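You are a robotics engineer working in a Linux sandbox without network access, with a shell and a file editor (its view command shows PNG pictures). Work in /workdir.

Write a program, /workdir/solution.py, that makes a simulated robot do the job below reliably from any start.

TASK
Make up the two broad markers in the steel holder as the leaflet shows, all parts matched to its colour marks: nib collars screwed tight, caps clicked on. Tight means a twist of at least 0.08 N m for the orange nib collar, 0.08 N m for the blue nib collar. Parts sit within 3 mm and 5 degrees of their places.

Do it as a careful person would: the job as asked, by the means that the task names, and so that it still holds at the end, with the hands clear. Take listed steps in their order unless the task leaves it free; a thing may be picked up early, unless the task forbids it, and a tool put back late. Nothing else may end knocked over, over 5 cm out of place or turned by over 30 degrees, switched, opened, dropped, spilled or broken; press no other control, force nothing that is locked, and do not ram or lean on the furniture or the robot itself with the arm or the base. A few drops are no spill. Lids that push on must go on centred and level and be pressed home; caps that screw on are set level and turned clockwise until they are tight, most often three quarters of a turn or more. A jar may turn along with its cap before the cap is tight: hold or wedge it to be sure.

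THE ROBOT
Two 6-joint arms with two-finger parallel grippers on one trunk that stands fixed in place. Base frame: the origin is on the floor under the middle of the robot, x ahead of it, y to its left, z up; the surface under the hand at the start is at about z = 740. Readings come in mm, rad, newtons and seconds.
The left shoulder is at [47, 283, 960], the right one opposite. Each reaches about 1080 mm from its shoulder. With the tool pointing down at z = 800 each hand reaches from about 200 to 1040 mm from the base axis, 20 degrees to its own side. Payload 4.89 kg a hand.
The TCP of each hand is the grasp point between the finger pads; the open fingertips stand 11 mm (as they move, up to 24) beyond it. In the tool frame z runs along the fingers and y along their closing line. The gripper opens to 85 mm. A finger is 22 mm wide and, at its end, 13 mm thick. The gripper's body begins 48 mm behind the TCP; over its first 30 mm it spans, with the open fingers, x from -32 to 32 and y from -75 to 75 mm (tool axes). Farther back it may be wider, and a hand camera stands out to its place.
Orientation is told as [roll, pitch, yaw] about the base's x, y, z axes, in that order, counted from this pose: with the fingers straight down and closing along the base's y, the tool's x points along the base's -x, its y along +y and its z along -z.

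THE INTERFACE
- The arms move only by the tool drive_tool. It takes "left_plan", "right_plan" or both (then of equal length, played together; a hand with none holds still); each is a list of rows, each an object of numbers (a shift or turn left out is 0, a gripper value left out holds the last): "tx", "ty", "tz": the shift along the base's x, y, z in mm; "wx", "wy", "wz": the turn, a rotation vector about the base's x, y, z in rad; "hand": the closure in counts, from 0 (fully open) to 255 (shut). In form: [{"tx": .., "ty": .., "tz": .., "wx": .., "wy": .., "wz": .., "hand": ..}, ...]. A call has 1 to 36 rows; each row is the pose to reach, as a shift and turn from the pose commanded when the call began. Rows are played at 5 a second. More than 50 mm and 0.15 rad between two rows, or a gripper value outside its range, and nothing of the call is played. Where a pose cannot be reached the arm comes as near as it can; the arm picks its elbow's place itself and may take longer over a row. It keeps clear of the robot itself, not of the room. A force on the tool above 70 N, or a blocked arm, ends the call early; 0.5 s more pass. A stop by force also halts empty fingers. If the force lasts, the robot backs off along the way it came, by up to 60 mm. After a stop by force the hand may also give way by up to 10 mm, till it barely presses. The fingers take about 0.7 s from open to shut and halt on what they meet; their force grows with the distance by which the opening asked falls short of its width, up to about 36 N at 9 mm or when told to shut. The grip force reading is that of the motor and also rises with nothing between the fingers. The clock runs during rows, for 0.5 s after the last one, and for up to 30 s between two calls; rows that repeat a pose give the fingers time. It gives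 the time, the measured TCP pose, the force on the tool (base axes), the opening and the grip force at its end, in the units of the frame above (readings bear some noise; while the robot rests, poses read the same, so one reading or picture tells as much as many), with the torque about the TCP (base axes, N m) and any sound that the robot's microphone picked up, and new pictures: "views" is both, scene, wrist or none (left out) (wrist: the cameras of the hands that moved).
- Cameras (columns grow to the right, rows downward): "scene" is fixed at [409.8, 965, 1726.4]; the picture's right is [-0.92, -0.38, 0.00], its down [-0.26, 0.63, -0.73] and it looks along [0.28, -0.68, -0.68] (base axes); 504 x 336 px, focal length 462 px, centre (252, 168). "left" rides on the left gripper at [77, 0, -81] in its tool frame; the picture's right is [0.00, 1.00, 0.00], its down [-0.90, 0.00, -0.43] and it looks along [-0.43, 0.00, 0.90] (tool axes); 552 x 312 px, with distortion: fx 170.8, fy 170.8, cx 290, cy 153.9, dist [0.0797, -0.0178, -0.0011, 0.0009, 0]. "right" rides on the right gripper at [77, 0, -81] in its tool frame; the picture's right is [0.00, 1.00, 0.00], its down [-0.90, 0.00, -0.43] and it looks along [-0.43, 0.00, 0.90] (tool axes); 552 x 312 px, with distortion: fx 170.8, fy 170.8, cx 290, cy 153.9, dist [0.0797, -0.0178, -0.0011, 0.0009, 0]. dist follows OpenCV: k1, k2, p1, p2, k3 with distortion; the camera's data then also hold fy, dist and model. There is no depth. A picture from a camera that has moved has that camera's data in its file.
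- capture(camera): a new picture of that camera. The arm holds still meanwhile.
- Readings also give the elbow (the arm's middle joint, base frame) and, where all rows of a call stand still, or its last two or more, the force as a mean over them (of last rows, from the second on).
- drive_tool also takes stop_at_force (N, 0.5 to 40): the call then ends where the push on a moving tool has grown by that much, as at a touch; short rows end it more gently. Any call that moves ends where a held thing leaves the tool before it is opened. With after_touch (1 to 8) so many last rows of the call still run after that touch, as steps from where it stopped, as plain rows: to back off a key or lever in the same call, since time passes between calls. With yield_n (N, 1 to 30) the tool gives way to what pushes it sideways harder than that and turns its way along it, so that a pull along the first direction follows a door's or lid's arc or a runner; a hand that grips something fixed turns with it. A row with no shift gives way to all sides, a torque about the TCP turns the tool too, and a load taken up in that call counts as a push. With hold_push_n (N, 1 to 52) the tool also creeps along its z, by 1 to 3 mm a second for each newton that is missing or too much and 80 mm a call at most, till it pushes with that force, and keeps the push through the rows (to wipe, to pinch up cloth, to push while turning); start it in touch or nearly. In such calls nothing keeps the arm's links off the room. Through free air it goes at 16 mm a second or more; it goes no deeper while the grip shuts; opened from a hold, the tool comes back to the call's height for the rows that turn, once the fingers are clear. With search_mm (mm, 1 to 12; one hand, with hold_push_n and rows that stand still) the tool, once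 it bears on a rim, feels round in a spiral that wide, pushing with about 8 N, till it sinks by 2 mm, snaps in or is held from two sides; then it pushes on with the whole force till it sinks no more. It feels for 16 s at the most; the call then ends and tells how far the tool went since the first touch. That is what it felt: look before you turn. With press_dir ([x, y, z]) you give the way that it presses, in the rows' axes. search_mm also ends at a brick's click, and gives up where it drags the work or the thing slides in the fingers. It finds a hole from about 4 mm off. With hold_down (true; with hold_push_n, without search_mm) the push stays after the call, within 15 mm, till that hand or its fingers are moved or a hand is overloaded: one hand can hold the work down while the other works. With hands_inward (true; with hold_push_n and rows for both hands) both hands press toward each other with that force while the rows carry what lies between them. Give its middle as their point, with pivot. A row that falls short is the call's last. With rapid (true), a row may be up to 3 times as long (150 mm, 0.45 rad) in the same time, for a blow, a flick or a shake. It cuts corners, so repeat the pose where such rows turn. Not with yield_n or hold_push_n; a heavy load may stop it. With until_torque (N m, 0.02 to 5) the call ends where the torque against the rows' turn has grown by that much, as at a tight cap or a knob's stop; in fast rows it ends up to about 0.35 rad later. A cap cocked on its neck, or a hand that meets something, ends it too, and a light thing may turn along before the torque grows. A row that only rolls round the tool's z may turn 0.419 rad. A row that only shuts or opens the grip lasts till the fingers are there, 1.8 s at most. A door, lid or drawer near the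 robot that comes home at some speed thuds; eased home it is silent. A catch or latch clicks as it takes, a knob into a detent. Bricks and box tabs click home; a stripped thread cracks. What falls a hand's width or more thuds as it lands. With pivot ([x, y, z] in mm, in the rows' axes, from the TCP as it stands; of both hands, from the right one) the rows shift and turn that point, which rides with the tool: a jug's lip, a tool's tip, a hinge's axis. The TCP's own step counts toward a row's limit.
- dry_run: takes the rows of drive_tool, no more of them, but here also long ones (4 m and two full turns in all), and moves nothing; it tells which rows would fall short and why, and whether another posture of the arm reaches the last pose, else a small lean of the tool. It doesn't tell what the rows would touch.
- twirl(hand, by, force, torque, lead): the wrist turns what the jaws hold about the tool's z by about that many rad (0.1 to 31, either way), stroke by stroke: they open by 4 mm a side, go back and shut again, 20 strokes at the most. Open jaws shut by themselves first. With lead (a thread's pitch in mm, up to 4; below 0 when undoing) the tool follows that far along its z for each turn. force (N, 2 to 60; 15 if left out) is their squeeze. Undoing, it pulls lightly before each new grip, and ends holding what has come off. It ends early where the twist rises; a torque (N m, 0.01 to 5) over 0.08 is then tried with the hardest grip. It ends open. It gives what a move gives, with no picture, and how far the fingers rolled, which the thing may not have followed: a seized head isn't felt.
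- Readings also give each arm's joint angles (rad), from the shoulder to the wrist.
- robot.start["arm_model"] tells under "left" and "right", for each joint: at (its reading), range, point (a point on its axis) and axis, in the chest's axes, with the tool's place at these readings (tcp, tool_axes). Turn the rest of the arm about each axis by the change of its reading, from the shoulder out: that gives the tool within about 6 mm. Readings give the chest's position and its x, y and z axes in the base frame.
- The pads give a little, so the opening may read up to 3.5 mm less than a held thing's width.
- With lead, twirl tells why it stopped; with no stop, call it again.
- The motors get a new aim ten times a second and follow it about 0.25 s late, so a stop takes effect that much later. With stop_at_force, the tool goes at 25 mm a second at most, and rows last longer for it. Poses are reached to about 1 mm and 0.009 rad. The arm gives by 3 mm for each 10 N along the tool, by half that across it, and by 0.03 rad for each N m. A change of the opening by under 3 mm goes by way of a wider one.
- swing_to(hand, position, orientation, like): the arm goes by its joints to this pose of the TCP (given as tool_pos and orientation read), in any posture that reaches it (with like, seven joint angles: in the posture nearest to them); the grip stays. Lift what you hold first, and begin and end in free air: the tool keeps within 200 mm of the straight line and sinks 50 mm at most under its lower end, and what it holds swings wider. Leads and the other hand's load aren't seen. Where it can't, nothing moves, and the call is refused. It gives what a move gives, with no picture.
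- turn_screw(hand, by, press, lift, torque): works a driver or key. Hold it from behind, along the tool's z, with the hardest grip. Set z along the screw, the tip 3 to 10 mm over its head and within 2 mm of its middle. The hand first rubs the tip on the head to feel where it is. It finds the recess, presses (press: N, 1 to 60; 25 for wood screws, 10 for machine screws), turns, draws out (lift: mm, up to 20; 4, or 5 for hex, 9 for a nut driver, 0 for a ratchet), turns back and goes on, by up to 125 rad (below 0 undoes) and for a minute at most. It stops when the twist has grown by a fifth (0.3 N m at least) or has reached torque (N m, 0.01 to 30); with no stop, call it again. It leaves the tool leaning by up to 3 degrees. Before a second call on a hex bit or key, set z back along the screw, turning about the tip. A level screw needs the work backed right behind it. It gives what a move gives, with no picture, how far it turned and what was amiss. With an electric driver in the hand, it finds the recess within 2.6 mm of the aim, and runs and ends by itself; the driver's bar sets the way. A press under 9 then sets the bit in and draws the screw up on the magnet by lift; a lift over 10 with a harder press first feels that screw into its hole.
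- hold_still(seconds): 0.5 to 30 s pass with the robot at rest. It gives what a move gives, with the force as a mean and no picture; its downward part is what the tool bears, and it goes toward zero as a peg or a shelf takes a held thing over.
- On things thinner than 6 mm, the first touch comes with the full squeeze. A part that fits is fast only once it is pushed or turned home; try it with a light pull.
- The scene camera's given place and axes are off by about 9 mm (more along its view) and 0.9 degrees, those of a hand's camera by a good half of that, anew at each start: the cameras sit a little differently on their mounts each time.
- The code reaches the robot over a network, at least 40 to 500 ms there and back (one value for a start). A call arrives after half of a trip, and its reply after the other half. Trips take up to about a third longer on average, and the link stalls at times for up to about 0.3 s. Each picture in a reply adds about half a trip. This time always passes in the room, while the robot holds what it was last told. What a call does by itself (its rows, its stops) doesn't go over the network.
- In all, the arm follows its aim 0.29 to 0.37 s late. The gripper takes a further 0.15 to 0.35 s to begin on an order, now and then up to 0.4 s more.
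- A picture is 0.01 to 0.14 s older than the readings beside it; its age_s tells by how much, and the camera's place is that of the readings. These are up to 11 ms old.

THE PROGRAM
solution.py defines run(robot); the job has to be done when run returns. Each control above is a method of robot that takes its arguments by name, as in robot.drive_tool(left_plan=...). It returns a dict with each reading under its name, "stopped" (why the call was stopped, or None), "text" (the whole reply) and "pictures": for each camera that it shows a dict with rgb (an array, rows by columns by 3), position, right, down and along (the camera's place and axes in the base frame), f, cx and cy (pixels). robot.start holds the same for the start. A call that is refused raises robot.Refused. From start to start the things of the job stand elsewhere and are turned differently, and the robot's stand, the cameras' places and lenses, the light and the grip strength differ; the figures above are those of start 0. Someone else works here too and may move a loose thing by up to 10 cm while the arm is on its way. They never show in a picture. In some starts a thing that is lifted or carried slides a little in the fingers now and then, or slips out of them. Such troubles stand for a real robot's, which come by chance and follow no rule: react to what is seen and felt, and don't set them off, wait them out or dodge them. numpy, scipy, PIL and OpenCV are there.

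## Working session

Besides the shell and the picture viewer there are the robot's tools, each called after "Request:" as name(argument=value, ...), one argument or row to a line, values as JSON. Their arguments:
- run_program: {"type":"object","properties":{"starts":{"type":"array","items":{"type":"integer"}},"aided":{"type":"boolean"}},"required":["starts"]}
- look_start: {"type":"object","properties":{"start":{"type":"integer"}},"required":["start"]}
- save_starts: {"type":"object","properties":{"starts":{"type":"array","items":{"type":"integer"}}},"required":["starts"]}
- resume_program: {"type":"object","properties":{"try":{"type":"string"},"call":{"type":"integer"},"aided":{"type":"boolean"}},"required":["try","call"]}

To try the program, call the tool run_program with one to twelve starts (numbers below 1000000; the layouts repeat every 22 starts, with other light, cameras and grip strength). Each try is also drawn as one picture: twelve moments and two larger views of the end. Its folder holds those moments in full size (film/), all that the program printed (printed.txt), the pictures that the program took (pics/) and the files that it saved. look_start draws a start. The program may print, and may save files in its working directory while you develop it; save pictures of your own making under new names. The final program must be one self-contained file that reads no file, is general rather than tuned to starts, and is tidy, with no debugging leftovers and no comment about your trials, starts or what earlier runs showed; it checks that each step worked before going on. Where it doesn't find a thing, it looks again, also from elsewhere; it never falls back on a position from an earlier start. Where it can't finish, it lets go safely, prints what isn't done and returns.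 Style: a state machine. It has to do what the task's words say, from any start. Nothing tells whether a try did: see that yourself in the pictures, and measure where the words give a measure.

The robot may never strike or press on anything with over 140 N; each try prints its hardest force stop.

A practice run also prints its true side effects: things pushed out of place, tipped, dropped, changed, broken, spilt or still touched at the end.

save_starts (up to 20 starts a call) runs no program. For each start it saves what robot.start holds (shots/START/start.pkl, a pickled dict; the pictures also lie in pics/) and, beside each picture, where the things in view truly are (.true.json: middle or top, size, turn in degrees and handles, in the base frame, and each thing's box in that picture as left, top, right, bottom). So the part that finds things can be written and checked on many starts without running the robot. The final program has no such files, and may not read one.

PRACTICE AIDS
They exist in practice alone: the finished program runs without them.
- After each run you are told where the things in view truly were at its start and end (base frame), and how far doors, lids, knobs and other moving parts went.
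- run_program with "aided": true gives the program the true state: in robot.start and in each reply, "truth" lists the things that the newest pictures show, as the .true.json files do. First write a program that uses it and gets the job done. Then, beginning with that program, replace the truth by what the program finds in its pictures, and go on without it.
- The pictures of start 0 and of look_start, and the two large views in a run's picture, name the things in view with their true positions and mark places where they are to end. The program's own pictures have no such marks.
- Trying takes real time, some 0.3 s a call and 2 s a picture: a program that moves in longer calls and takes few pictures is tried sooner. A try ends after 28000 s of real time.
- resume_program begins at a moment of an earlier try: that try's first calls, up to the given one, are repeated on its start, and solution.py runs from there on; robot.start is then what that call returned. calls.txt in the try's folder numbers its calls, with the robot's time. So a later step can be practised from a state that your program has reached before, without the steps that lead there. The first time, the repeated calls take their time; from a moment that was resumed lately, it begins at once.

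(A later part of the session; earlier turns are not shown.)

```bash
cd /workdir && cat src/i_job.py
```

```text
# ---------------------------------------------------------------- the job

SWEEP = [(720, 230), (880, 200), (880, -200), (720, -230), (700, 0), (760, 460), (760, -460), (1000, 0)]
CALIBRATION_VIEWS = [(1.5, 0.8), (0, 0.7), (0, 1.3), (-1.4, 1.15), (-2.5, 1.15)]  # bearing and elevation
SEARCH_ORDER = ("cartridge", "barrel", "cap", "collar")
POKES = [(0, 0), *circle(1.5, 6), *circle(2.8, 12)[1::2]]
CLICK_FORCES = (16, 22, 28)
SEATED_WITHIN, PLAIN_END = 2.5, 0.12
PAD_MIDDLE = 12 * Z
# what may become of a held part: slides down, swings between the pads, and how much better that must fit
MISHAPS = [([0], [0], 0.0), (range(-3, 31, 3), [0], 0.04), (range(0, 31, 3), (-0.06, 0.06), 0.14),
           (range(0, 31, 3), np.arange(-6, 7) * 0.07, 0.3)]
SLIDE_HANDICAP = 0.003  # for each mm
TROUBLE_BUDGET, FAILURE_BUDGET = 40, 12


class Job:
    """The state machine. Each state is a method that does one step, checks it and returns the next state."""

    def __init__(self, robot):
        self.robot, self.scene = robot, Scene()
        self.crew = Crew(robot, self.scene)
        self.planner = Planner(self.scene, self.crew.arms)
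        self.part = self.leg = self.arm = None
        self.calibrated = False
        self.troubles = 0

    def run(self):
        state = self.survey
        while state:
            try:
                state = state()
            except (Trouble, self.robot.Refused) as trouble:
                print(f"{state.__name__}: {trouble}")
                self.troubles += 1
                state = self.after_trouble(state)
        undone = [str(part) for part in self.scene.parts if not part.done]
        print("not done: " + ", ".join(undone) if undone else "both markers are made up")

    def after_trouble(self, state):
        ending = {self.give_up: self.let_go, self.let_go: self.finish, self.finish: None}
        return ending.get(state, self.recover if self.troubles <= TROUBLE_BUDGET else self.give_up)

    # ------------------------------------------------------------ finding things

    def survey(self):
        """Looks over the table until the holder is found."""
        views = []
        for x, y in SWEEP:
            views.append(self.crew.look_at(np.array([x, y, TABLE_GUESS]), np.pi, 1.25, 360))
            self.scene.holder = spot_holder(views) if len(views) >= 4 else None
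            if self.scene.holder:
                return self.calibrate
        print("the holder is nowhere to be seen")
        return self.give_up

    def calibrate(self):
        """Views the holder from all round with each camera, to fix its place and the cameras' mounts."""
        holder = self.scene.holder
        for arm in sorted(self.crew.arms, key=lambda arm: arm.parked):
            for bearing, elevation in CALIBRATION_VIEWS:
                self.crew.look_at(holder.place[:3], np.pi + bearing * arm.sign, elevation, 225, [arm])
        views = self.scene.parts[0].views
        shares = fit_mounts(holder, views)[-2 * len(CALIBRATION_VIEWS):]
        if np.median(shares.reshape(2, -1), 1).min() < 0.45:
            self.scene.holder = None
            raise Trouble("the holder does not fit the pictures")
        self.calibrated = True
        for side in (0, 1, -1):
            if side:
                views = views + [self.crew.look_at(carry(holder.pose, (380, 150 * side, 60)), np.pi, 0.5, 520)]
            if self.scene.find_leaflet(views):
                break
        return self.locate

    def locate(self):
        """Finds the parts whose places are unknown, from new viewpoints as long as one is missing."""
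        for part in sorted(self.scene.missing(), key=lambda part: SEARCH_ORDER.index(part.kind)):
            if len(part.views) >= 2:
                self.scene.find_part(part, part.views)
        if not self.scene.missing():
            return self.choose
        part = self.scene.missing()[0]
        if part.searches == 3 and part in self.due():
            share, pose = self.scene.fit_in_seat(part, part.views)
            if share > 0.55:
                self.scene.set_in_seat(part, pose)
                return self.choose
        spots = [((x, y, TABLE_GUESS), np.pi, 1.3, 290) for x, y in SWEEP]
        if part.last_place is not None:
            spots = [((*part.last_place[:2], TABLE_GUESS), np.pi + bearing, 1.2, 290) for bearing in (0, 1.6, -1.6)] + spots
        if part.searches >= len(spots):
            print(f"the {part} is nowhere to be seen")
            return self.give_up
        part.searches += 1
        self.crew.look_at(*spots[part.searches - 1])
        return self.locate

    def examine(self):
        """Looks at a cap's ends until it is plain which of them is the open one."""
        cap, scene = self.part, self.scene
        ends = sorted([outward for outward in (cap.axis, -cap.axis) if outward[2] > -0.5], key=lambda outward: outward[0])
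        for swing, outward in itertools.product((0, 0.5, -0.5), ends):
            upward = outward[2] > 0.7
            self.crew.look_at(cap.middle, swing + (np.pi if upward else np.arctan2(*outward[1::-1])), 1.3 if upward else 0.7, 175)
            if scene.missing():
                return self.locate
            scene.refine(cap, cap.views, scene.solids([cap]))
            if abs(scene.open_end(cap)) > PLAIN_END:
                break
        if scene.open_end(cap) < 0:
            cap.pose = cap.pose @ frame(turn(X * np.pi), Z * cap.shape.height)
        cap.ends_known = True
        return self.choose

    # ------------------------------------------------------------ moving a part

    def choose(self):
        """Picks the next part in the leaflet's order and plans how to take it."""
        if self.scene.missing():
            return self.locate
        if not self.due():
            return self.finish
        for part in sorted(self.due(), key=lambda part: (not part.seated, part.failures)):
            self.part = part
            if part.failures > FAILURE_BUDGET:
                return self.give_up
            if part.seated:
                return self.inspect
            if part.kind == "cap" and not part.ends_known:
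                return self.examine
            if self.adopt(self.planner.plan(part)):
                return self.approach
        return self.make_room

    def due(self):
        """The parts that are still to do in the leaflet's present step."""
        waiting = [part for part in self.scene.parts if not part.done]
        return [part for part in waiting if part.kind == waiting[0].kind]

    def adopt(self, leg):
        if leg:
            self.leg, self.arm = leg, leg.arm
        return bool(leg)

    def make_room(self):
        """Moves a loose neighbour out of the way of a part that can't be taken: one that frees it, else a close one."""
        blocked = self.part
        blocked.failures += 1
        loose = [part for part in self.scene.parts if not part.seated and part is not blocked]
        distances = {part: np.linalg.norm(part.middle - blocked.middle) for part in loose}
        nearest = sorted(loose, key=distances.get)[:3]
        freeing = (part for part in nearest if self.planner.plan(blocked, ignoring=[part]))
        for part in itertools.chain(freeing, (part for part in nearest if distances[part] < 115)):
            if self.adopt(self.planner.plan(part, to_seat=False)):
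                self.part = part
                return self.approach
        return self.drag

    def drag(self):
        """Drags a part that no grip fits into the open, with the shut fingertips pressed lightly on it."""
        part, scene = self.part, self.scene
        self.crew.look_at(part.middle, np.pi, 1.45, 190)
        if scene.missing():
            return self.locate
        scene.refine(part, part.views, scene.solids([part]))
        if self.adopt(self.planner.plan(part)):
            return self.approach
        stroke = self.planner.plan_drag(part)
        if stroke is None:
            part.lose()
            raise Trouble(f"there is no way to get at the {part}")
        self.arm, pose, shift = stroke
        self.crew.hover(self.arm, pose, 1.0)
        self.arm.settle(self.arm.aim)
        if self.arm.feel(shifted(pose, -6 * Z), 3):
            self.arm.rub(shift, 4)
        part.pose = shifted(part.pose, shift)
        part.lose()
        return self.locate

    def approach(self):
        """Brings the open hand over the part and aims the grip by two close pictures."""
        arm, part, leg, scene = self.arm, self.part, self.leg, self.scene
        planned, views = part.pose, []
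        back = -leg.take[:3, 2] if arm.reaches(shifted(leg.take, 40 * Z - 70 * leg.take[:3, 2])) else Z
        for distance in (70, 0):
            self.crew.hover(arm, shifted(leg.take, distance * back), part.shape.opening)
            views.append(self.crew.look(arm))
            if scene.missing():
                return self.locate
            if scene.refine(part, views, scene.solids([part])) < 0.45:
                part.lose()
                raise Trouble(f"the {part} does not fit the close picture")
            leg.take = line_up(leg.take, leg.grip, part.pose, part.shape.square)
        if part.kind == "cap" and part.ends_known and scene.open_end(part) < -PLAIN_END:
            part.ends_known = False
            raise Trouble(f"the {part} lies the other way round")
        for other in scene.parts:
            if other is not part and not other.seated and np.linalg.norm(other.middle - part.middle) < 130:
                scene.refine(other, other.views, scene.solids([other]))
        spheres = hand_spheres(part.shape.opening, part.shape.width)
        if apart(planned, part.pose)[0] > 10 or arm.clearance(leg.take[None], spheres, scene.solids([part]))[0] < 1.2:
            raise Trouble(f"the planned grip no longer suits the {part}")
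        return self.grasp

    def grasp(self):
        """Lowers the fingers round the part and shuts them."""
        arm, part, take = self.arm, self.part, self.leg.take
        arm.settle(shifted(take, Z * (arm.aim[2, 3] - take[2, 3])), 1.5)
        if arm.feel(take, 5):
            part.lose()
            raise Trouble(f"the hand touched something on the way down to the {part}")
        arm.settle(take)
        if part.kind == "cartridge" and abs(part.axis[2]) < 0.03:  # so thin that the fingertips need all the depth there is
            arm.feel(shifted(take, -7 * Z), 3, speed=0.055)
        arm.set_fingers(0)
        if abs(arm.gap - part.shape.width) > 3.5:
            gap = arm.gap
            arm.set_fingers(part.shape.opening)
            part.lose()
            raise Trouble(f"the fingers shut to {gap:.0f} mm instead of on the {part}")
        grip = inverse(arm.pose) @ part.pose
        arm.grip = line_up(np.eye(4), grip, between_pads(grip, part.shape), part.shape.square) @ grip
        arm.held, arm.snapped = part, False
        return self.transfer

    def see_grip(self, view, drops, swings):
        """Fits the held part to a picture, trying slides and swings; returns the share that fits, and the grip."""
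        across, grip = view.tool[:3, 1], self.arm.grip
        guesses = [shifted(view.tool @ turned(grip, Y * swing, PAD_MIDDLE), -drop * Z) for drop in drops for swing in swings]
        share, pose = best_fit(self.part, guesses, [view], (0.2, 1, 4, 0, 0.05 * any(swings), 0), solids=self.scene.fixtures(),
                               axes=np.c_[np.cross(across, Z), across, Z], grip_point=carry(view.tool, PAD_MIDDLE))
        return share, inverse(view.tool) @ pose

    def update_grip(self, view):
        """Checks how the part lies in the fingers; returns how far it has slid."""
        old, corners, best = self.arm.grip, self.part.shape.corners, (-1.0, None, None)
        for drops, swings, handicap in MISHAPS:
            if best[0] + handicap < 0.85:
                share, grip = self.see_grip(view, drops, swings)
                unslid = shifted(old, Y * np.clip(grip[1, 3] - old[1, 3], -1.5, 1.5))
                slide = np.linalg.norm(carry(grip, corners) - carry(unslid, corners), axis=1).max()
                best = max(best, (share - handicap - SLIDE_HANDICAP * slide, slide, grip if slide > 2.0 else unslid), key=lambda fit: fit[0])
        _, slide, self.arm.grip = best
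        self.part.pose = view.tool @ self.arm.grip
        return slide

    def destination(self):
        """The tool's pose for letting go, and how far above it the part may first touch."""
        part, rest = self.part, self.leg.rest
        if rest is None:
            goal = self.scene.release_pose(part)
            entry = part.shape.entry + self.scene.seat(part)[2, 3] - goal[2, 3]
        else:
            goal, entry = rest, max(self.scene.level(rest[:3, 3]) - rest[2, 3], 0)
        return line_up(self.leg.leave, self.arm.grip, goal, part.shape.square), entry

    def transfer(self):
        """Carries the part near its destination, where one picture shows both the grip and the seat."""
        arm, part, scene = self.arm, self.part, self.scene
        target, entry = self.destination()
        above = shifted(target, Z * (entry + 25))
        self.crew.hover(arm, self.crew.vantage(arm, above) if self.leg.rest is None else above)
        view = self.crew.look(arm)
        if self.update_grip(view) > 4:
            print(f"the {part} has slid in the fingers")
            usable = part in self.due() and abs(arm.gap - part.shape.width) < 3.5
            if not self.adopt(usable and self.planner.plan(part) or self.planner.plan(part, to_seat=False)):
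                raise Trouble(f"the {part} can't be put down as it is held")
        if self.leg.rest is None:
            found = scene.track_holder(view)
            if part.kind != "barrel":
                found |= scene.track_barrel(part.colour, [view])
            if not found and (part.failures > 1 or scene.holder.shown(view) > 0.3):
                return self.seek_holder
        return self.lower

    def seek_holder(self):
        """Looks for the holder from above and from either side."""
        for bearing in (0, 0.9, -0.9):
            view = self.crew.look_at(self.scene.holder.place[:3], np.pi + bearing, 1.1, 280, [self.arm])
            if self.scene.track_holder(view, reach=40):
                return self.lower
        raise Trouble("the holder is not seen where it was")

    def lower(self):
        """Lowers the part by feel. Where it lands on a rim, it feels round for the opening.

        A cartridge would swing in the fingers if rubbed on the rim, so it is set down again a little aside.
        A collar that has caught the thread carries the barrel, so it is pressed down before it counts as stuck."""
        arm, part, to_seat = self.arm, self.part, self.leg.rest is None
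        target, entry = self.destination()
        floor, play = (self.scene.seat(part), part.shape.play) if to_seat else (self.leg.rest, 5.0)
        slender = part.kind == "cartridge"
        bottom, above = target[2, 3] - (0 if slender and to_seat else 4), shifted(target, Z * (entry + 4))
        self.crew.travel(arm, shifted(target, Z * (entry + 25)))
        if arm.feel(above, 4):
            if slender:
                arm.grip = inverse(arm.pose) @ shifted(arm.pose @ arm.grip, Z * (target[2, 3] + entry - arm.pose[2, 3]))
            raise Trouble(f"the {part} touched something too soon")
        for attempt, aside in enumerate([(0, 0)] if entry == 0 else POKES if slender else [(0, 0)] * 2):
            if slender or attempt == 0:
                if attempt:
                    arm.move([shifted(arm.aim, Z * (above[2, 3] - arm.aim[2, 3]))], speed=0.2)
                arm.settle(shifted(above, (*aside, 0)), 0.45, arm.grip[:3, 3])
            else:
                arm.push(10, search_mm=4)
            if arm.aim[2, 3] > bottom:
                arm.feel(shifted(arm.aim, Z * (bottom - arm.aim[2, 3])), 4, speed=0.055)
            if attempt and part.kind == "collar":
                arm.push(8)
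            arm.relieve()
            part.pose = arm.pose @ arm.grip
            height = part.pose[2, 3] - floor[2, 3]
            if height < play or arm.snapped:
                return self.click if to_seat and part.kind == "cap" else self.release
        raise Trouble(f"the {part} stopped {height:.0f} mm too high")

    def click(self):
        """Pushes the cap home, harder and harder, until it is heard to snap."""
        for force in CLICK_FORCES:
            if not self.arm.snapped:
                self.arm.push(force)
        return self.release

    def release(self):
        arm, part = self.arm, self.part
        arm.set_fingers(part.shape.opening)
        part.views, part.seated = [], self.leg.rest is None
        if not part.seated:
            part.pose = self.scene.rested(part)
        part.fastened = part.kind in ("barrel", "cartridge") or part.kind == "cap" and arm.snapped
        return self.inspect if part.seated else self.choose

    # ------------------------------------------------------------ making fast

    def inspect(self):
        """Measures how the part stands in its seat and decides whether it needs more work."""
        part, scene = self.part, self.scene
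        middle = carry(scene.seat(part), Z * (part.shape.height - 25))
        outward, views = np.sign(middle[1] - scene.holder.place[1]), []
        for bearings in ((0, 0.9), (0.45, 1.6)):
            views += [self.crew.look_at(middle, np.pi - bearing * outward, 0.75, 185) for bearing in bearings]
            share, pose = scene.fit_in_seat(part, views)
            if share > 0.55:
                break
        if share < 0.42:
            part.lose()
            raise Trouble(f"the {part} is not in its seat")
        scene.set_in_seat(part, pose)
        part.done = part.fastened and scene.over_seat(part) < SEATED_WITHIN
        if part.done:
            return self.choose
        part.failures += 1
        if part.failures > FAILURE_BUDGET:
            return self.give_up
        return self.screw if part.kind == "collar" else self.press

    def over_part(self, height, opening):
        """Brings a hand, pointing straight down, over the seated part; returns the pose at a height over its foot."""
        pose = tool_pose((*self.scene.seat(self.part)[:2, 3], self.part.pose[2, 3] + height))
        able = [arm for arm in self.crew.arms if arm.reaches(shifted(pose, Z * 70))]
        if not able:
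            raise Trouble(f"no arm reaches the {self.part} from above")
        self.arm = min(able, key=lambda arm: arm.parked)
        self.crew.hover(self.arm, pose, opening)
        self.arm.settle(self.arm.aim)
        return pose

    def screw(self):
        """Turns the collar clockwise until the twist shows that it is tight. One that has jammed above its seat is undone."""
        part = self.part
        pose = self.over_part(30, part.shape.opening)
        if self.arm.feel(pose, 5):
            raise Trouble(f"the hand touched something on the way down to the {part}")
        self.arm.settle(pose)
        turns = np.clip(self.scene.over_seat(part) / THREAD_PITCH + 0.75, 0.75, 4)
        part.fastened = self.arm.twirl(-1 if part.fastened else turns)
        self.arm.set_fingers(part.shape.opening)
        return self.inspect

    def press(self):
        """Presses the part home with the shut fingertips."""
        part = self.part
        pose = self.over_part(part.shape.height + fingertip(0), 1.0)
        self.arm.snapped = False
        self.arm.feel(shifted(pose, -4 * Z), 4)
        self.arm.push(CLICK_FORCES[-1] if part.kind == "cap" else 8)
        part.fastened = True
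        return self.inspect

    # ------------------------------------------------------------ trouble and ending

    def recover(self):
        """Takes stock after a step that failed."""
        if not self.calibrated:
            return self.survey
        arm, part = self.arm, self.part
        if arm is None:
            return self.locate
        part.failures += 1
        if arm.held and arm.gap < 5:
            part.pose = arm.pose @ arm.grip
            arm.set_fingers(part.shape.opening)
            over_seat = self.leg.rest is None and np.linalg.norm((part.pose - self.scene.seat(part))[:2, 3]) < 10
            if over_seat:
                return self.release
            part.lose()
        arm.relieve()
        if not arm.held:
            return self.choose
        if part.failures > FAILURE_BUDGET:
            return self.give_up
        if part.failures % 2 == 0:
            part.ends_known = False
            self.adopt(self.planner.plan(part, to_seat=False))
        return self.transfer

    def give_up(self):
        """Takes what a hand still holds to a free spot."""
        arm = self.arm
        if arm and arm.held and self.adopt(self.planner.plan(arm.held, to_seat=False)):
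            self.crew.travel(arm, shifted(self.leg.leave, Z * 45))
        return self.let_go

    def let_go(self):
        """Sets it down on whatever is under it."""
        arm = self.arm
        if arm and arm.held:
            opening, arm.held = arm.held.shape.opening, None
            if arm.gap > 5:
                arm.feel(shifted(arm.aim, Z * (TABLE_GUESS - arm.aim[2, 3])), 4)
            arm.set_fingers(opening)
        return self.finish

    def finish(self):
        for arm in sorted(self.crew.arms, key=lambda arm: arm is not self.arm):
            self.crew.park(arm)
        return None


def run(robot):
    Job(robot).run()
```

```bash
cd /workdir && cat src/a_head.py src/f_arm.py src/h_crew.py
```

```text
"""Make up two broad markers in the steel holder: barrels, cartridges, nib collars, caps.

The hand cameras calibrate themselves on the holder and find the parts by fitting their shapes.
A state machine then takes the parts one by one in the leaflet's order. Lengths are in mm and
angles in rad. Poses are 4x4 matrices; a part's frame has its origin at the foot and z along its axis.
"""
import functools
import itertools
from dataclasses import dataclass, field

import cv2
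import numpy as np
from scipy.optimize import least_squares
from scipy.spatial import ConvexHull
from scipy.spatial.transform import Rotation

SIDES = {"left": 1, "right": -1}
COLOURS = ("orange", "blue")
KINDS = ("barrel", "cartridge", "collar", "cap")
X, Y, Z = np.eye(3)
TOOL_DOWN = np.diag([-1.0, 1.0, -1.0])
TABLE_GUESS = 740.0


class Trouble(Exception):
    """A step did not work; the state machine decides how to go on."""


# ---------------------------------------------------------------- geometry

def unit(v):
    return v / np.linalg.norm(v, axis=-1, keepdims=True)


def turn(vector):
    return cv2.Rodrigues(np.asarray(vector, float))[0]


def turn_vector(rotation):
    return Rotation.from_matrix(rotation).as_rotvec()


def frame(rotation=np.eye(3), origin=(0, 0, 0)):
    pose = np.eye(4)
    pose[:3, :3], pose[:3, 3] = rotation, origin
    return pose


def inverse(pose):
    return frame(pose[:3, :3].T, -pose[:3, :3].T @ pose[:3, 3])


def carry(pose, points):
    return np.asarray(points, float) @ pose[:3, :3].T + pose[:3, 3]


def shifted(pose, shift):
    return frame(pose[:3, :3], pose[:3, 3] + shift)


def turned(pose, vector, pivot):
    rotation = turn(vector)
    return frame(rotation, pivot - rotation @ pivot) @ pose


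def angle_between(a, b):
    return np.arctan2(np.linalg.norm(np.cross(a, b)), np.dot(a, b))


def turn_onto(a, b):
    """The shortest turn that takes direction a to direction b, as a rotation vector."""
    axis = np.cross(a, b)
    return axis / max(np.linalg.norm(axis), 1e-9) * angle_between(a, b)


def circle(radius, corners=24):
    angles = np.arange(corners) * 2 * np.pi / corners
    return radius * np.c_[np.cos(angles), np.sin(angles)]


def rectangle(half_x, half_y, corner=0.0):
    """Corners of a rectangle, counter-clockwise, optionally cut off."""
    quarter = [(half_x, half_y - corner), (half_x - corner, half_y)] if corner else [(half_x, half_y)]
    quarter = np.array(quarter, float)
    half = np.vstack([quarter, quarter[::-1] * (-1, 1)])
    return np.vstack([half, -half])


def prism(outline, low, high, top_outline=None):
    top_outline = outline if top_outline is None else top_outline
    return np.vstack([np.c_[outline, np.full(len(outline), low)], np.c_[top_outline, np.full(len(outline), high)]])


def box_corners(low, high):
    return np.array(list(itertools.product(*zip(low, high))), float)


# ---------------------------------------------------------------- the arms

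ROW_SHIFT, ROW_TURN, ROWS_PER_CALL = 42.0, 0.12, 34
ROLL_LIMIT, ROLL_RESERVE, REACH_RESERVE = 3.04, 0.05, 4.0
THREAD_PITCH, TIGHT_TORQUE, UNDO_TORQUE = 3.0, 0.18, 0.6


def tool_pose(position, yaw=0.0, lean=(0, 0, 0)):
    return frame(turn(lean) @ turn(Z * yaw) @ TOOL_DOWN, position)


def lean_and_yaw(tool):
    lean = turn_onto(-Z, tool[:3, 2])
    return lean, turn_vector(turn(-lean) @ tool[:3, :3] @ TOOL_DOWN)[2]


def blend(start, end, share):
    rotation = turn(turn_vector(end[:3, :3] @ start[:3, :3].T) * share) @ start[:3, :3]
    return frame(rotation, start[:3, 3] + share * (end[:3, 3] - start[:3, 3]))


def apart(start, end):
    """The distance and the angle between two poses."""
    return np.linalg.norm(end[:3, 3] - start[:3, 3]), np.linalg.norm(turn_vector(end[:3, :3] @ start[:3, :3].T))


def paced(poses, speed=1.0):
    """One pose for each row along a chain of poses, starting and ending gently."""
    efforts = [max(shift / ROW_SHIFT, angle / ROW_TURN) + 1e-9 for shift, angle in map(apart, poses, poses[1:])]
    marks = np.r_[0, np.cumsum(efforts)]
    for count in itertools.count(1):
        rates = np.minimum(speed, np.minimum(0.4 * np.arange(1, count + 1), 0.2 * np.arange(count, 0, -1)))
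        if rates.sum() >= marks[-1]:
            break
    places = np.interp(np.cumsum(rates) / rates.sum() * marks[-1], marks, np.arange(len(poses)))
    firsts = np.minimum(places.astype(int), len(poses) - 2)
    return [blend(poses[first], poses[first + 1], place - first) for first, place in zip(firsts, places)]


def arched(heights):
    """The lowest profile over the given heights that has no dips."""
    heights = np.maximum(heights, np.maximum(np.r_[heights[1:], heights[-1]], np.r_[heights[0], heights[:-1]]))
    return np.minimum(np.maximum.accumulate(heights), np.maximum.accumulate(heights[::-1])[::-1])


class Arm:
    """One arm: its readings, its geometry and its moves."""

    def __init__(self, robot, side):
        self.robot, self.side, self.sign, self.camera = robot, side, SIDES[side], Camera()
        start, model = robot.start, robot.start["arm_model"][side]
        chest = frame(np.array(start["chest axes"]).T, start["chest position"])
        self.shoulder, _, _, elbow, forearm_end, knuckle, _ = carry(chest, model["point"])
        tcp, across, along = carry(chest, model["tcp"]), chest[:3, :3] @ model["axis"][1], chest[:3, :3] @ model["tool_axes"][2]
        self.hand_length = (tcp - knuckle) @ along
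        self.wrist_length = np.linalg.norm(tcp - self.hand_length * along - knuckle)
        self.offset = (knuckle - self.shoulder) @ across
        self.upper, self.lower = (np.linalg.norm(np.cross(link, across)) for link in (elbow - self.shoulder, forearm_end - elbow))
        self.mount, self.bias = None, np.eye(4)
        self.held, self.grip, self.snapped, self.bumped = None, None, False, False
        self.read(start)
        self.aim = self.pose
        self.home = tool_pose((520, 470 * self.sign, 1010))

    def read(self, reply):
        rotation = Rotation.from_euler("xyz", reply[self.side + "_orientation"]).as_matrix() @ TOOL_DOWN
        self.reading = frame(rotation, reply[self.side + "_tool_pos"])
        self.force, self.gap = np.array(reply[self.side + "_force"]), reply[self.side + "_finger_gap"]
        self.snapped |= any(line.startswith("heard") and "snap" in line for line in reply["text"].splitlines())
        return reply

    @property
    def pose(self):
        return self.reading @ self.bias

    def view(self, reply=None):
        """A picture of the hand camera. Its place tells the tool's pose more finely than the readings do."""
        reply = self.read(reply) if reply else self.send([np.eye(4)], relative=True, views="wrist")
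        picture = reply["pictures"][self.side]
        if self.mount is None:
            self.mount = inverse(self.reading) @ camera_pose(picture)
        self.bias = inverse(self.reading) @ camera_pose(picture) @ inverse(self.mount)
        view = View(picture, self.camera, self.pose, self.gap)
        if self.held:
            self.held.pose = view.tool @ self.grip
            view.paint_out(view.free, self.held)
        return view

    @property
    def parked(self):
        return apart(self.aim, self.home)[0] < 30

    def spheres(self, opening=None):
        """Spheres in the tool's frame that cover the hand and what it holds."""
        gaps = (self.gap, self.gap if opening is None else opening)
        points = carry(self.grip, np.r_[self.held.shape.corners, self.held.shape.points[::3]]) if self.held else np.zeros((0, 3))
        return np.r_[hand_spheres(max(gaps), min(gaps)), np.c_[points, np.full(len(points), 5.0)]]

    def posture(self, tools):
        """For an array of tool poses: the reach to spare, the last joint's angle, and spheres round the links."""
        along = tools[..., :3, 2]
        wrist = tools[..., :3, 3] - self.hand_length * along
        x, y, _ = np.moveaxis(wrist - self.shoulder, -1, 0)
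        heading = np.arctan2(y, x) - np.arcsin(np.clip(self.offset / np.hypot(x, y), -1, 1))
        across = np.stack([-np.sin(heading), np.cos(heading), 0 * heading], -1)
        link = np.cross(along, across)
        singular = np.linalg.norm(link, axis=-1) < 0.35
        link = unit(link + 1e-9)
        knuckle = wrist - self.wrist_length * link
        end = knuckle - self.offset * across
        span = np.linalg.norm(end - self.shoulder, axis=-1, keepdims=True)
        outward = (end - self.shoulder) / span
        forward = (self.upper ** 2 - self.lower ** 2 + span ** 2) / (2 * span)
        elbow = self.shoulder + forward * outward + np.sqrt(np.maximum(self.upper ** 2 - forward ** 2, 0)) * np.cross(outward, across)
        centres = [wrist + 70 * along, wrist, wrist - 40 * along, (wrist + knuckle) / 2, knuckle, knuckle - 30 * link, (knuckle + end) / 2]
        centres += [end + share * (elbow - end) for share in np.arange(6) / 8]
        spare = np.where(singular, -1.0, self.upper + self.lower - REACH_RESERVE - span[..., 0])
        roll = np.arctan2((tools[..., :3, 1] * link).sum(-1), -(tools[..., :3, 0] * link).sum(-1))
        return spare, roll, np.stack(centres, -2)

    def reaches(self, tools):
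        spare, roll, _ = self.posture(tools)
        return (spare > 0) & (np.abs(roll) < ROLL_LIMIT - ROLL_RESERVE)

    def row(self, start, pose):
        move = np.r_[pose[:3, 3] - start[:3, 3], turn_vector(pose[:3, :3] @ start[:3, :3].T)]
        return dict(zip(("tx", "ty", "tz", "wx", "wy", "wz"), map(float, move)))

    def send(self, poses, opening=None, relative=False, **options):
        """One call of drive_tool. Relative poses are corrections that leave the aim as it is."""
        rows = [self.row(np.eye(4) if relative else self.aim, pose) for pose in poses]
        if opening is not None:
            rows[0]["hand"] = int(np.clip((85.2 - opening) / 0.3347, 0, 255))
        reply = self.read(self.robot.drive_tool(**{self.side + "_plan": rows}, **options))
        if reply["stopped"] or "hold_push_n" in options or "out of reach" in reply["text"]:
            self.aim = self.pose
        elif not relative:
            self.aim = poses[-1]
        if self.held and self.gap < 5:
            raise Trouble(f"the {self.held} left the fingers")
        return reply

    def follow(self, poses, opening=None, **options):
        """Plays one pose per row, in as many calls as it takes; returns why it was stopped, if it was."""
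        while poses:
            within = [apart(self.aim, pose)[1] < 1.9 for pose in poses[:ROWS_PER_CALL]]
            count = within.index(False) if False in within else len(within)
            reply = self.send(poses[:count] + poses[count - 1:count], opening, **options)
            if reply["stopped"] or "out of reach" in reply["text"]:
                return reply["stopped"] or "out of reach"
            poses = poses[count:]
        return None

    def move(self, *legs, opening=None, speed=1.0):
        """Moves along chains of poses, slowing down between one chain and the next; by feel after a bump."""
        poses, start = [], self.aim
        for leg in legs:
            poses += paced([start, *leg], speed)
            start = poses[-1]
        stopped = self.follow(poses, opening, **({"stop_at_force": 12} if self.bumped else {}))
        if stopped:
            self.bumped |= "force" in stopped
            raise Trouble(f"the {self.side} arm was stopped: {stopped}")

    def feel(self, target, force, speed=0.12):
        """Moves straight to a pose until something resists; tells whether it touched."""
        return bool(self.follow(paced([self.aim, target], speed), stop_at_force=force))

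    def settle(self, target, within=1.0, point=(0, 0, 0)):
        """Goes slowly to a pose near by and corrects by the readings until a point on the tool is in place."""
        if apart(self.aim, target)[0] > 0.5 or apart(self.aim, target)[1] > 0.005:
            self.move([target], speed=0.25)
        for attempt in range(7):
            error, angle = carry(target, point) - carry(self.pose, point), apart(self.pose, target)[1]
            if np.linalg.norm(error * (1, 1, 0.5)) < within + 0.1 * attempt and angle < 0.015:
                break
            rotation = turn_vector(target[:3, :3] @ self.pose[:3, :3].T) * (angle > 0.008)
            shift = error - np.cross(rotation, target[:3, :3] @ point)
            self.send([frame(turn(0.6 * rotation), 0.6 * shift)], relative=True)

    def relieve(self):
        """Gives way upward and sideways until the tool no longer presses on anything."""
        for _ in range(4):
            force = np.r_[self.force[:2], max(self.force[2], 0)]
            if np.linalg.norm(force) < 2.5:
                break
            self.send([frame(origin=np.clip(force * (0.15, 0.15, 0.3), -3, 8))] * 3, relative=True)
        self.aim = self.pose

    def push(self, force, **options):
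        """Presses straight down until a force is borne, then backs off till it barely touches."""
        for _ in range(2):
            self.send([np.eye(4)] * 5, relative=True, hold_push_n=force, press_dir=[0, 0, -1], **options)
            if self.force[2] > force / 2:
                break
        self.relieve()

    def rub(self, shift, force):
        """Slides level over what is under the tool, pressing down on it."""
        self.follow(paced([self.aim, shifted(self.aim, shift)], 0.11), hold_push_n=force, press_dir=[0, 0, -1])
        self.relieve()

    def twirl(self, turns):
        """Screws down what is between the fingers, or undoes it; tells whether it became tight."""
        torque, lead = (TIGHT_TORQUE, THREAD_PITCH) if turns > 0 else (UNDO_TORQUE, -THREAD_PITCH)
        reply = self.read(self.robot.twirl(hand=self.side, by=float(2 * np.pi * turns), force=20, torque=torque, lead=lead))
        self.aim = self.pose
        return turns > 0 and "rose to the torque" in reply["text"]

    def set_fingers(self, opening):
        self.held = None
        self.send([np.eye(4)], opening, relative=True)

    def sketches(self, goal):
        """Chains of poses from the present one to the goal, straight or curved, turning either way round."""
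        (lean, yaw), (last_lean, last_yaw) = lean_and_yaw(self.aim), lean_and_yaw(goal)
        swing = (last_yaw - yaw + np.pi) % (2 * np.pi) - np.pi
        start, end = self.aim[:3, 3], goal[:3, 3]
        run, nest = end - start, np.array([690.0, 230.0 * self.sign, max(start[2], end[2])])
        ways = [[(start + run / 2, 0.5)], [(nest, 0.0), (nest, 1.0)]]  # points on the way, and the share of the turn made there
        ways += [[(start + share * run + bulge * np.cross(run, Z), share)] for bulge in (0.25, -0.25, 0.55, -0.55) for share in (0.3, 0.7)]
        for way, whole_swing in itertools.product(ways, (swing, swing - 2 * np.pi * np.sign(swing))[:1 + (abs(swing) > 0.5)]):
            keys = np.array([(*point, share) for point, share in [(start, 0.0), *way, (end, 1.0)]])
            angle, steps = abs(whole_swing) + np.linalg.norm(last_lean - lean), []
            for first, last in zip(keys, keys[1:]):
                count = 2 + int(max(np.linalg.norm((last - first)[:3]) / 15, angle * (last - first)[3] / 0.1))
                steps += list(np.linspace(first, last, count))
            yield np.array([tool_pose(step[:3], yaw + step[3] * whole_swing, lean + step[3] * (last_lean - lean)) for step in steps])

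    def routes(self, goal, solids, spheres):
        """Chains of poses that lead over the solids from the present place to the goal's, the direct one first.

        A held part is kept as low as the solids allow. If all are out of reach, the wrist leans back to make up for it."""
        found = False
        for corrections in (0, 4):
            for poses in () if found else self.sketches(goal):
                if self.held:
                    poses[:, 2, 3] = min(self.aim[2, 3], goal[2, 3])
                for correction in range(corrections + 1):
                    if correction:
                        axes = unit(np.cross(poses[:, :3, 2], poses[:, :3, 3] - self.shoulder))
                        angles = np.clip((5 - self.posture(poses)[0]) / self.hand_length, 0, 0.15)
                        poses[:, :3, :3] = Rotation.from_rotvec(axes * angles[:, None]).as_matrix() @ poses[:, :3, :3]
                    poses[:, 2, 3] = arched(poses[:, 2, 3] + self.lifts(poses, spheres, solids, 40.0 if self.bumped else 16.0))
                spare, roll, _ = self.posture(poses)
                if spare.min() > -2 and np.abs(roll[1:]).max() < ROLL_LIMIT and np.abs(np.diff(roll)).max() < 1:
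                    found = True
                    yield list(poses)

    def body(self, tools, spheres):
        """Centres and radii of the spheres of the hand and the links at each of the tool poses."""
        links = self.posture(tools)[2]
        hand = spheres[:, :3] @ np.swapaxes(tools[:, :3, :3], 1, 2) + tools[:, None, :3, 3]
        return np.concatenate([hand, links], 1), np.r_[spheres[:, 3], np.full(links.shape[1], 52.0)]

    def lifts(self, tools, spheres, solids, margin):
        """How far each of the tool poses must be raised to pass over the solids."""
        centres, radii = self.body(tools, spheres)
        return np.max([(solid.cover(centres, radii + margin) - centres[..., 2]).max(1) for solid in solids], 0, initial=0)

    def clearance(self, tools, spheres, solids):
        """The least distance between the arm and the solids at each of the tool poses, up to 30 mm."""
        centres, radii = self.body(tools, spheres)
        least, lowest = np.full(len(tools), 30.0), (centres[..., 2] - radii).min(0)
        for solid in solids:
            low = lowest < solid.top + 30
            if low.any():
                least = np.minimum(least, (solid.distance(centres[:, low]) - radii[low]).min(1))
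        return least


# ---------------------------------------------------------------- moving about and looking

BLANKET = Solid(np.zeros(3), 0.0, (3000, 3000), TABLE_GUESS + 110)  # covers whatever may stand unseen on the table
VIEW_LEANS = [0 * X] + [size * turn(Z * k * np.pi / 4) @ X for size in (0.35, 0.7) for k in range(8)]
VIEW_TURNS = np.array([tool_pose((0, 0, 0), k * np.pi / 8, lean) for k in range(16) for lean in VIEW_LEANS])
CARRY_SPEED = 0.4


class Crew:
    """Both arms at the table. One moves at a time, and each picture keeps the scene up to date."""

    def __init__(self, robot, scene):
        self.scene, self.arms = scene, [Arm(robot, side) for side in SIDES]
        for arm in self.arms:
            scene.take_in(arm.view(robot.start))

    def obstacles(self, arm):
        if self.scene.holder is None:
            return [BLANKET]
        return self.scene.solids([arm.held]) + [BLANKET] * bool(self.scene.missing())

    def travel(self, arm, goal, opening=None):
        """Parks the other arm, then takes this one up, across and down to a pose."""
        for other in self.arms:
            if other is not arm:
                self.park(other)
        self.fly(arm, goal, opening)

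    def park(self, arm):
        if not arm.parked:
            self.fly(arm, arm.home)

    def fly(self, arm, goal, opening=None):
        """Takes the first free way, or with a part in the hand the one that keeps it lowest, and slowly."""
        chains = arm.routes(goal, self.obstacles(arm), arm.spheres(opening))
        chain = min(chains, key=lambda chain: self.hazard(arm, chain), default=None) if arm.held else next(chains, None)
        if chain is None:
            raise Trouble(f"the {arm.side} arm finds no free way")
        if apart(arm.aim, chain[0])[0] > 2:
            arm.move(chain[:1], speed=0.25)
        arm.move(chain[1:], [goal], opening=opening, speed=CARRY_SPEED if arm.held else 1.0)

    def hazard(self, arm, chain):
        """How high over the table, and how near its front edge, a chain of poses carries the held part."""
        x, _, z = np.array([carry(pose @ arm.grip, arm.held.shape.corners).min(0) for pose in chain[1:]]).T
        steps = [shift / ROW_SHIFT + angle / ROW_TURN for shift, angle in map(apart, chain, chain[1:])]
        return np.dot(z - TABLE_GUESS + np.maximum(self.scene.holder.place[0] - 60 - x, 0), steps)

    def hover(self, arm, pose, opening=None):
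        """Takes the hand to the lowest place over a pose where it is clear of everything."""
        spheres = arm.spheres() if opening is None else hand_spheres(opening, opening)
        lift = arm.lifts(pose[None], spheres, self.obstacles(arm), 10.0)[0]
        self.travel(arm, shifted(pose, Z * lift), opening)

    def vantage(self, arm, pose):
        """A place beside a pose, low and within reach, where the held part leaves the view of what is under it free."""
        away = -40 * unit(pose[:3, 0] * (1, 1, 0) - 1e-6 * X)
        places = np.array([shifted(pose, turn(Z * angle) @ away) for angle in (0, 0.7, -0.7, 1.4, -1.4)] + [pose])
        lifts = arm.lifts(places, arm.spheres(), self.obstacles(arm), 16.0)
        places[:, 2, 3] += lifts
        return places[np.argmin(lifts + (0, 12, 12, 24, 24, 36) + 1000 * ~arm.reaches(places))]

    def look(self, arm):
        view = arm.view()
        self.scene.take_in(view, arm.held)
        return view

    def look_at(self, point, bearing, elevation, distance, arms=None):
        """Takes a picture of a point from the given direction, or from as near to that as an arm gets."""
        wanted = point + distance * turn(Z * bearing) @ turn(-Y * elevation) @ X
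        options = []
        for arm, retreat in itertools.product(arms or self.arms, range(0, 241, 30)):
            eye = wanted + retreat * unit(arm.shoulder + (300, 0, 150) - wanted)
            cameras, tools = VIEW_TURNS @ arm.mount, VIEW_TURNS.copy()
            tools[:, :3, 3] = eye - cameras[:, :3, 3]
            sight = unit(point - eye) @ cameras[:, :3, :3]
            spare, roll, _ = arm.posture(tools)
            costs = (sight[:, 0] / 0.4) ** 2 + ((sight[:, 1] + 0.1) / 0.25) ** 2 + 4 * (1 + tools[:, 2, 2]) + 0.1 * roll ** 2
            costs += retreat / 20 + arm.parked + np.abs(eye[1] - arm.shoulder[1]) / 200
            usable = np.flatnonzero((spare > 10) & (np.abs(roll) < ROLL_LIMIT - 4 * ROLL_RESERVE) & (sight[:, 2] > 0.7))
            options += [(costs[k], arm, tools[k]) for k in usable[np.argsort(costs[usable])[:12]]]
        for _, arm, tool in sorted(options, key=lambda option: option[0]):
            spheres, solids = arm.spheres(), self.obstacles(arm)
            if arm.clearance(tool[None], spheres, solids)[0] > 18 and any(arm.routes(tool, solids, spheres)):
                self.travel(arm, tool)
                return self.look(arm)
        raise Trouble("no arm can look there")
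```

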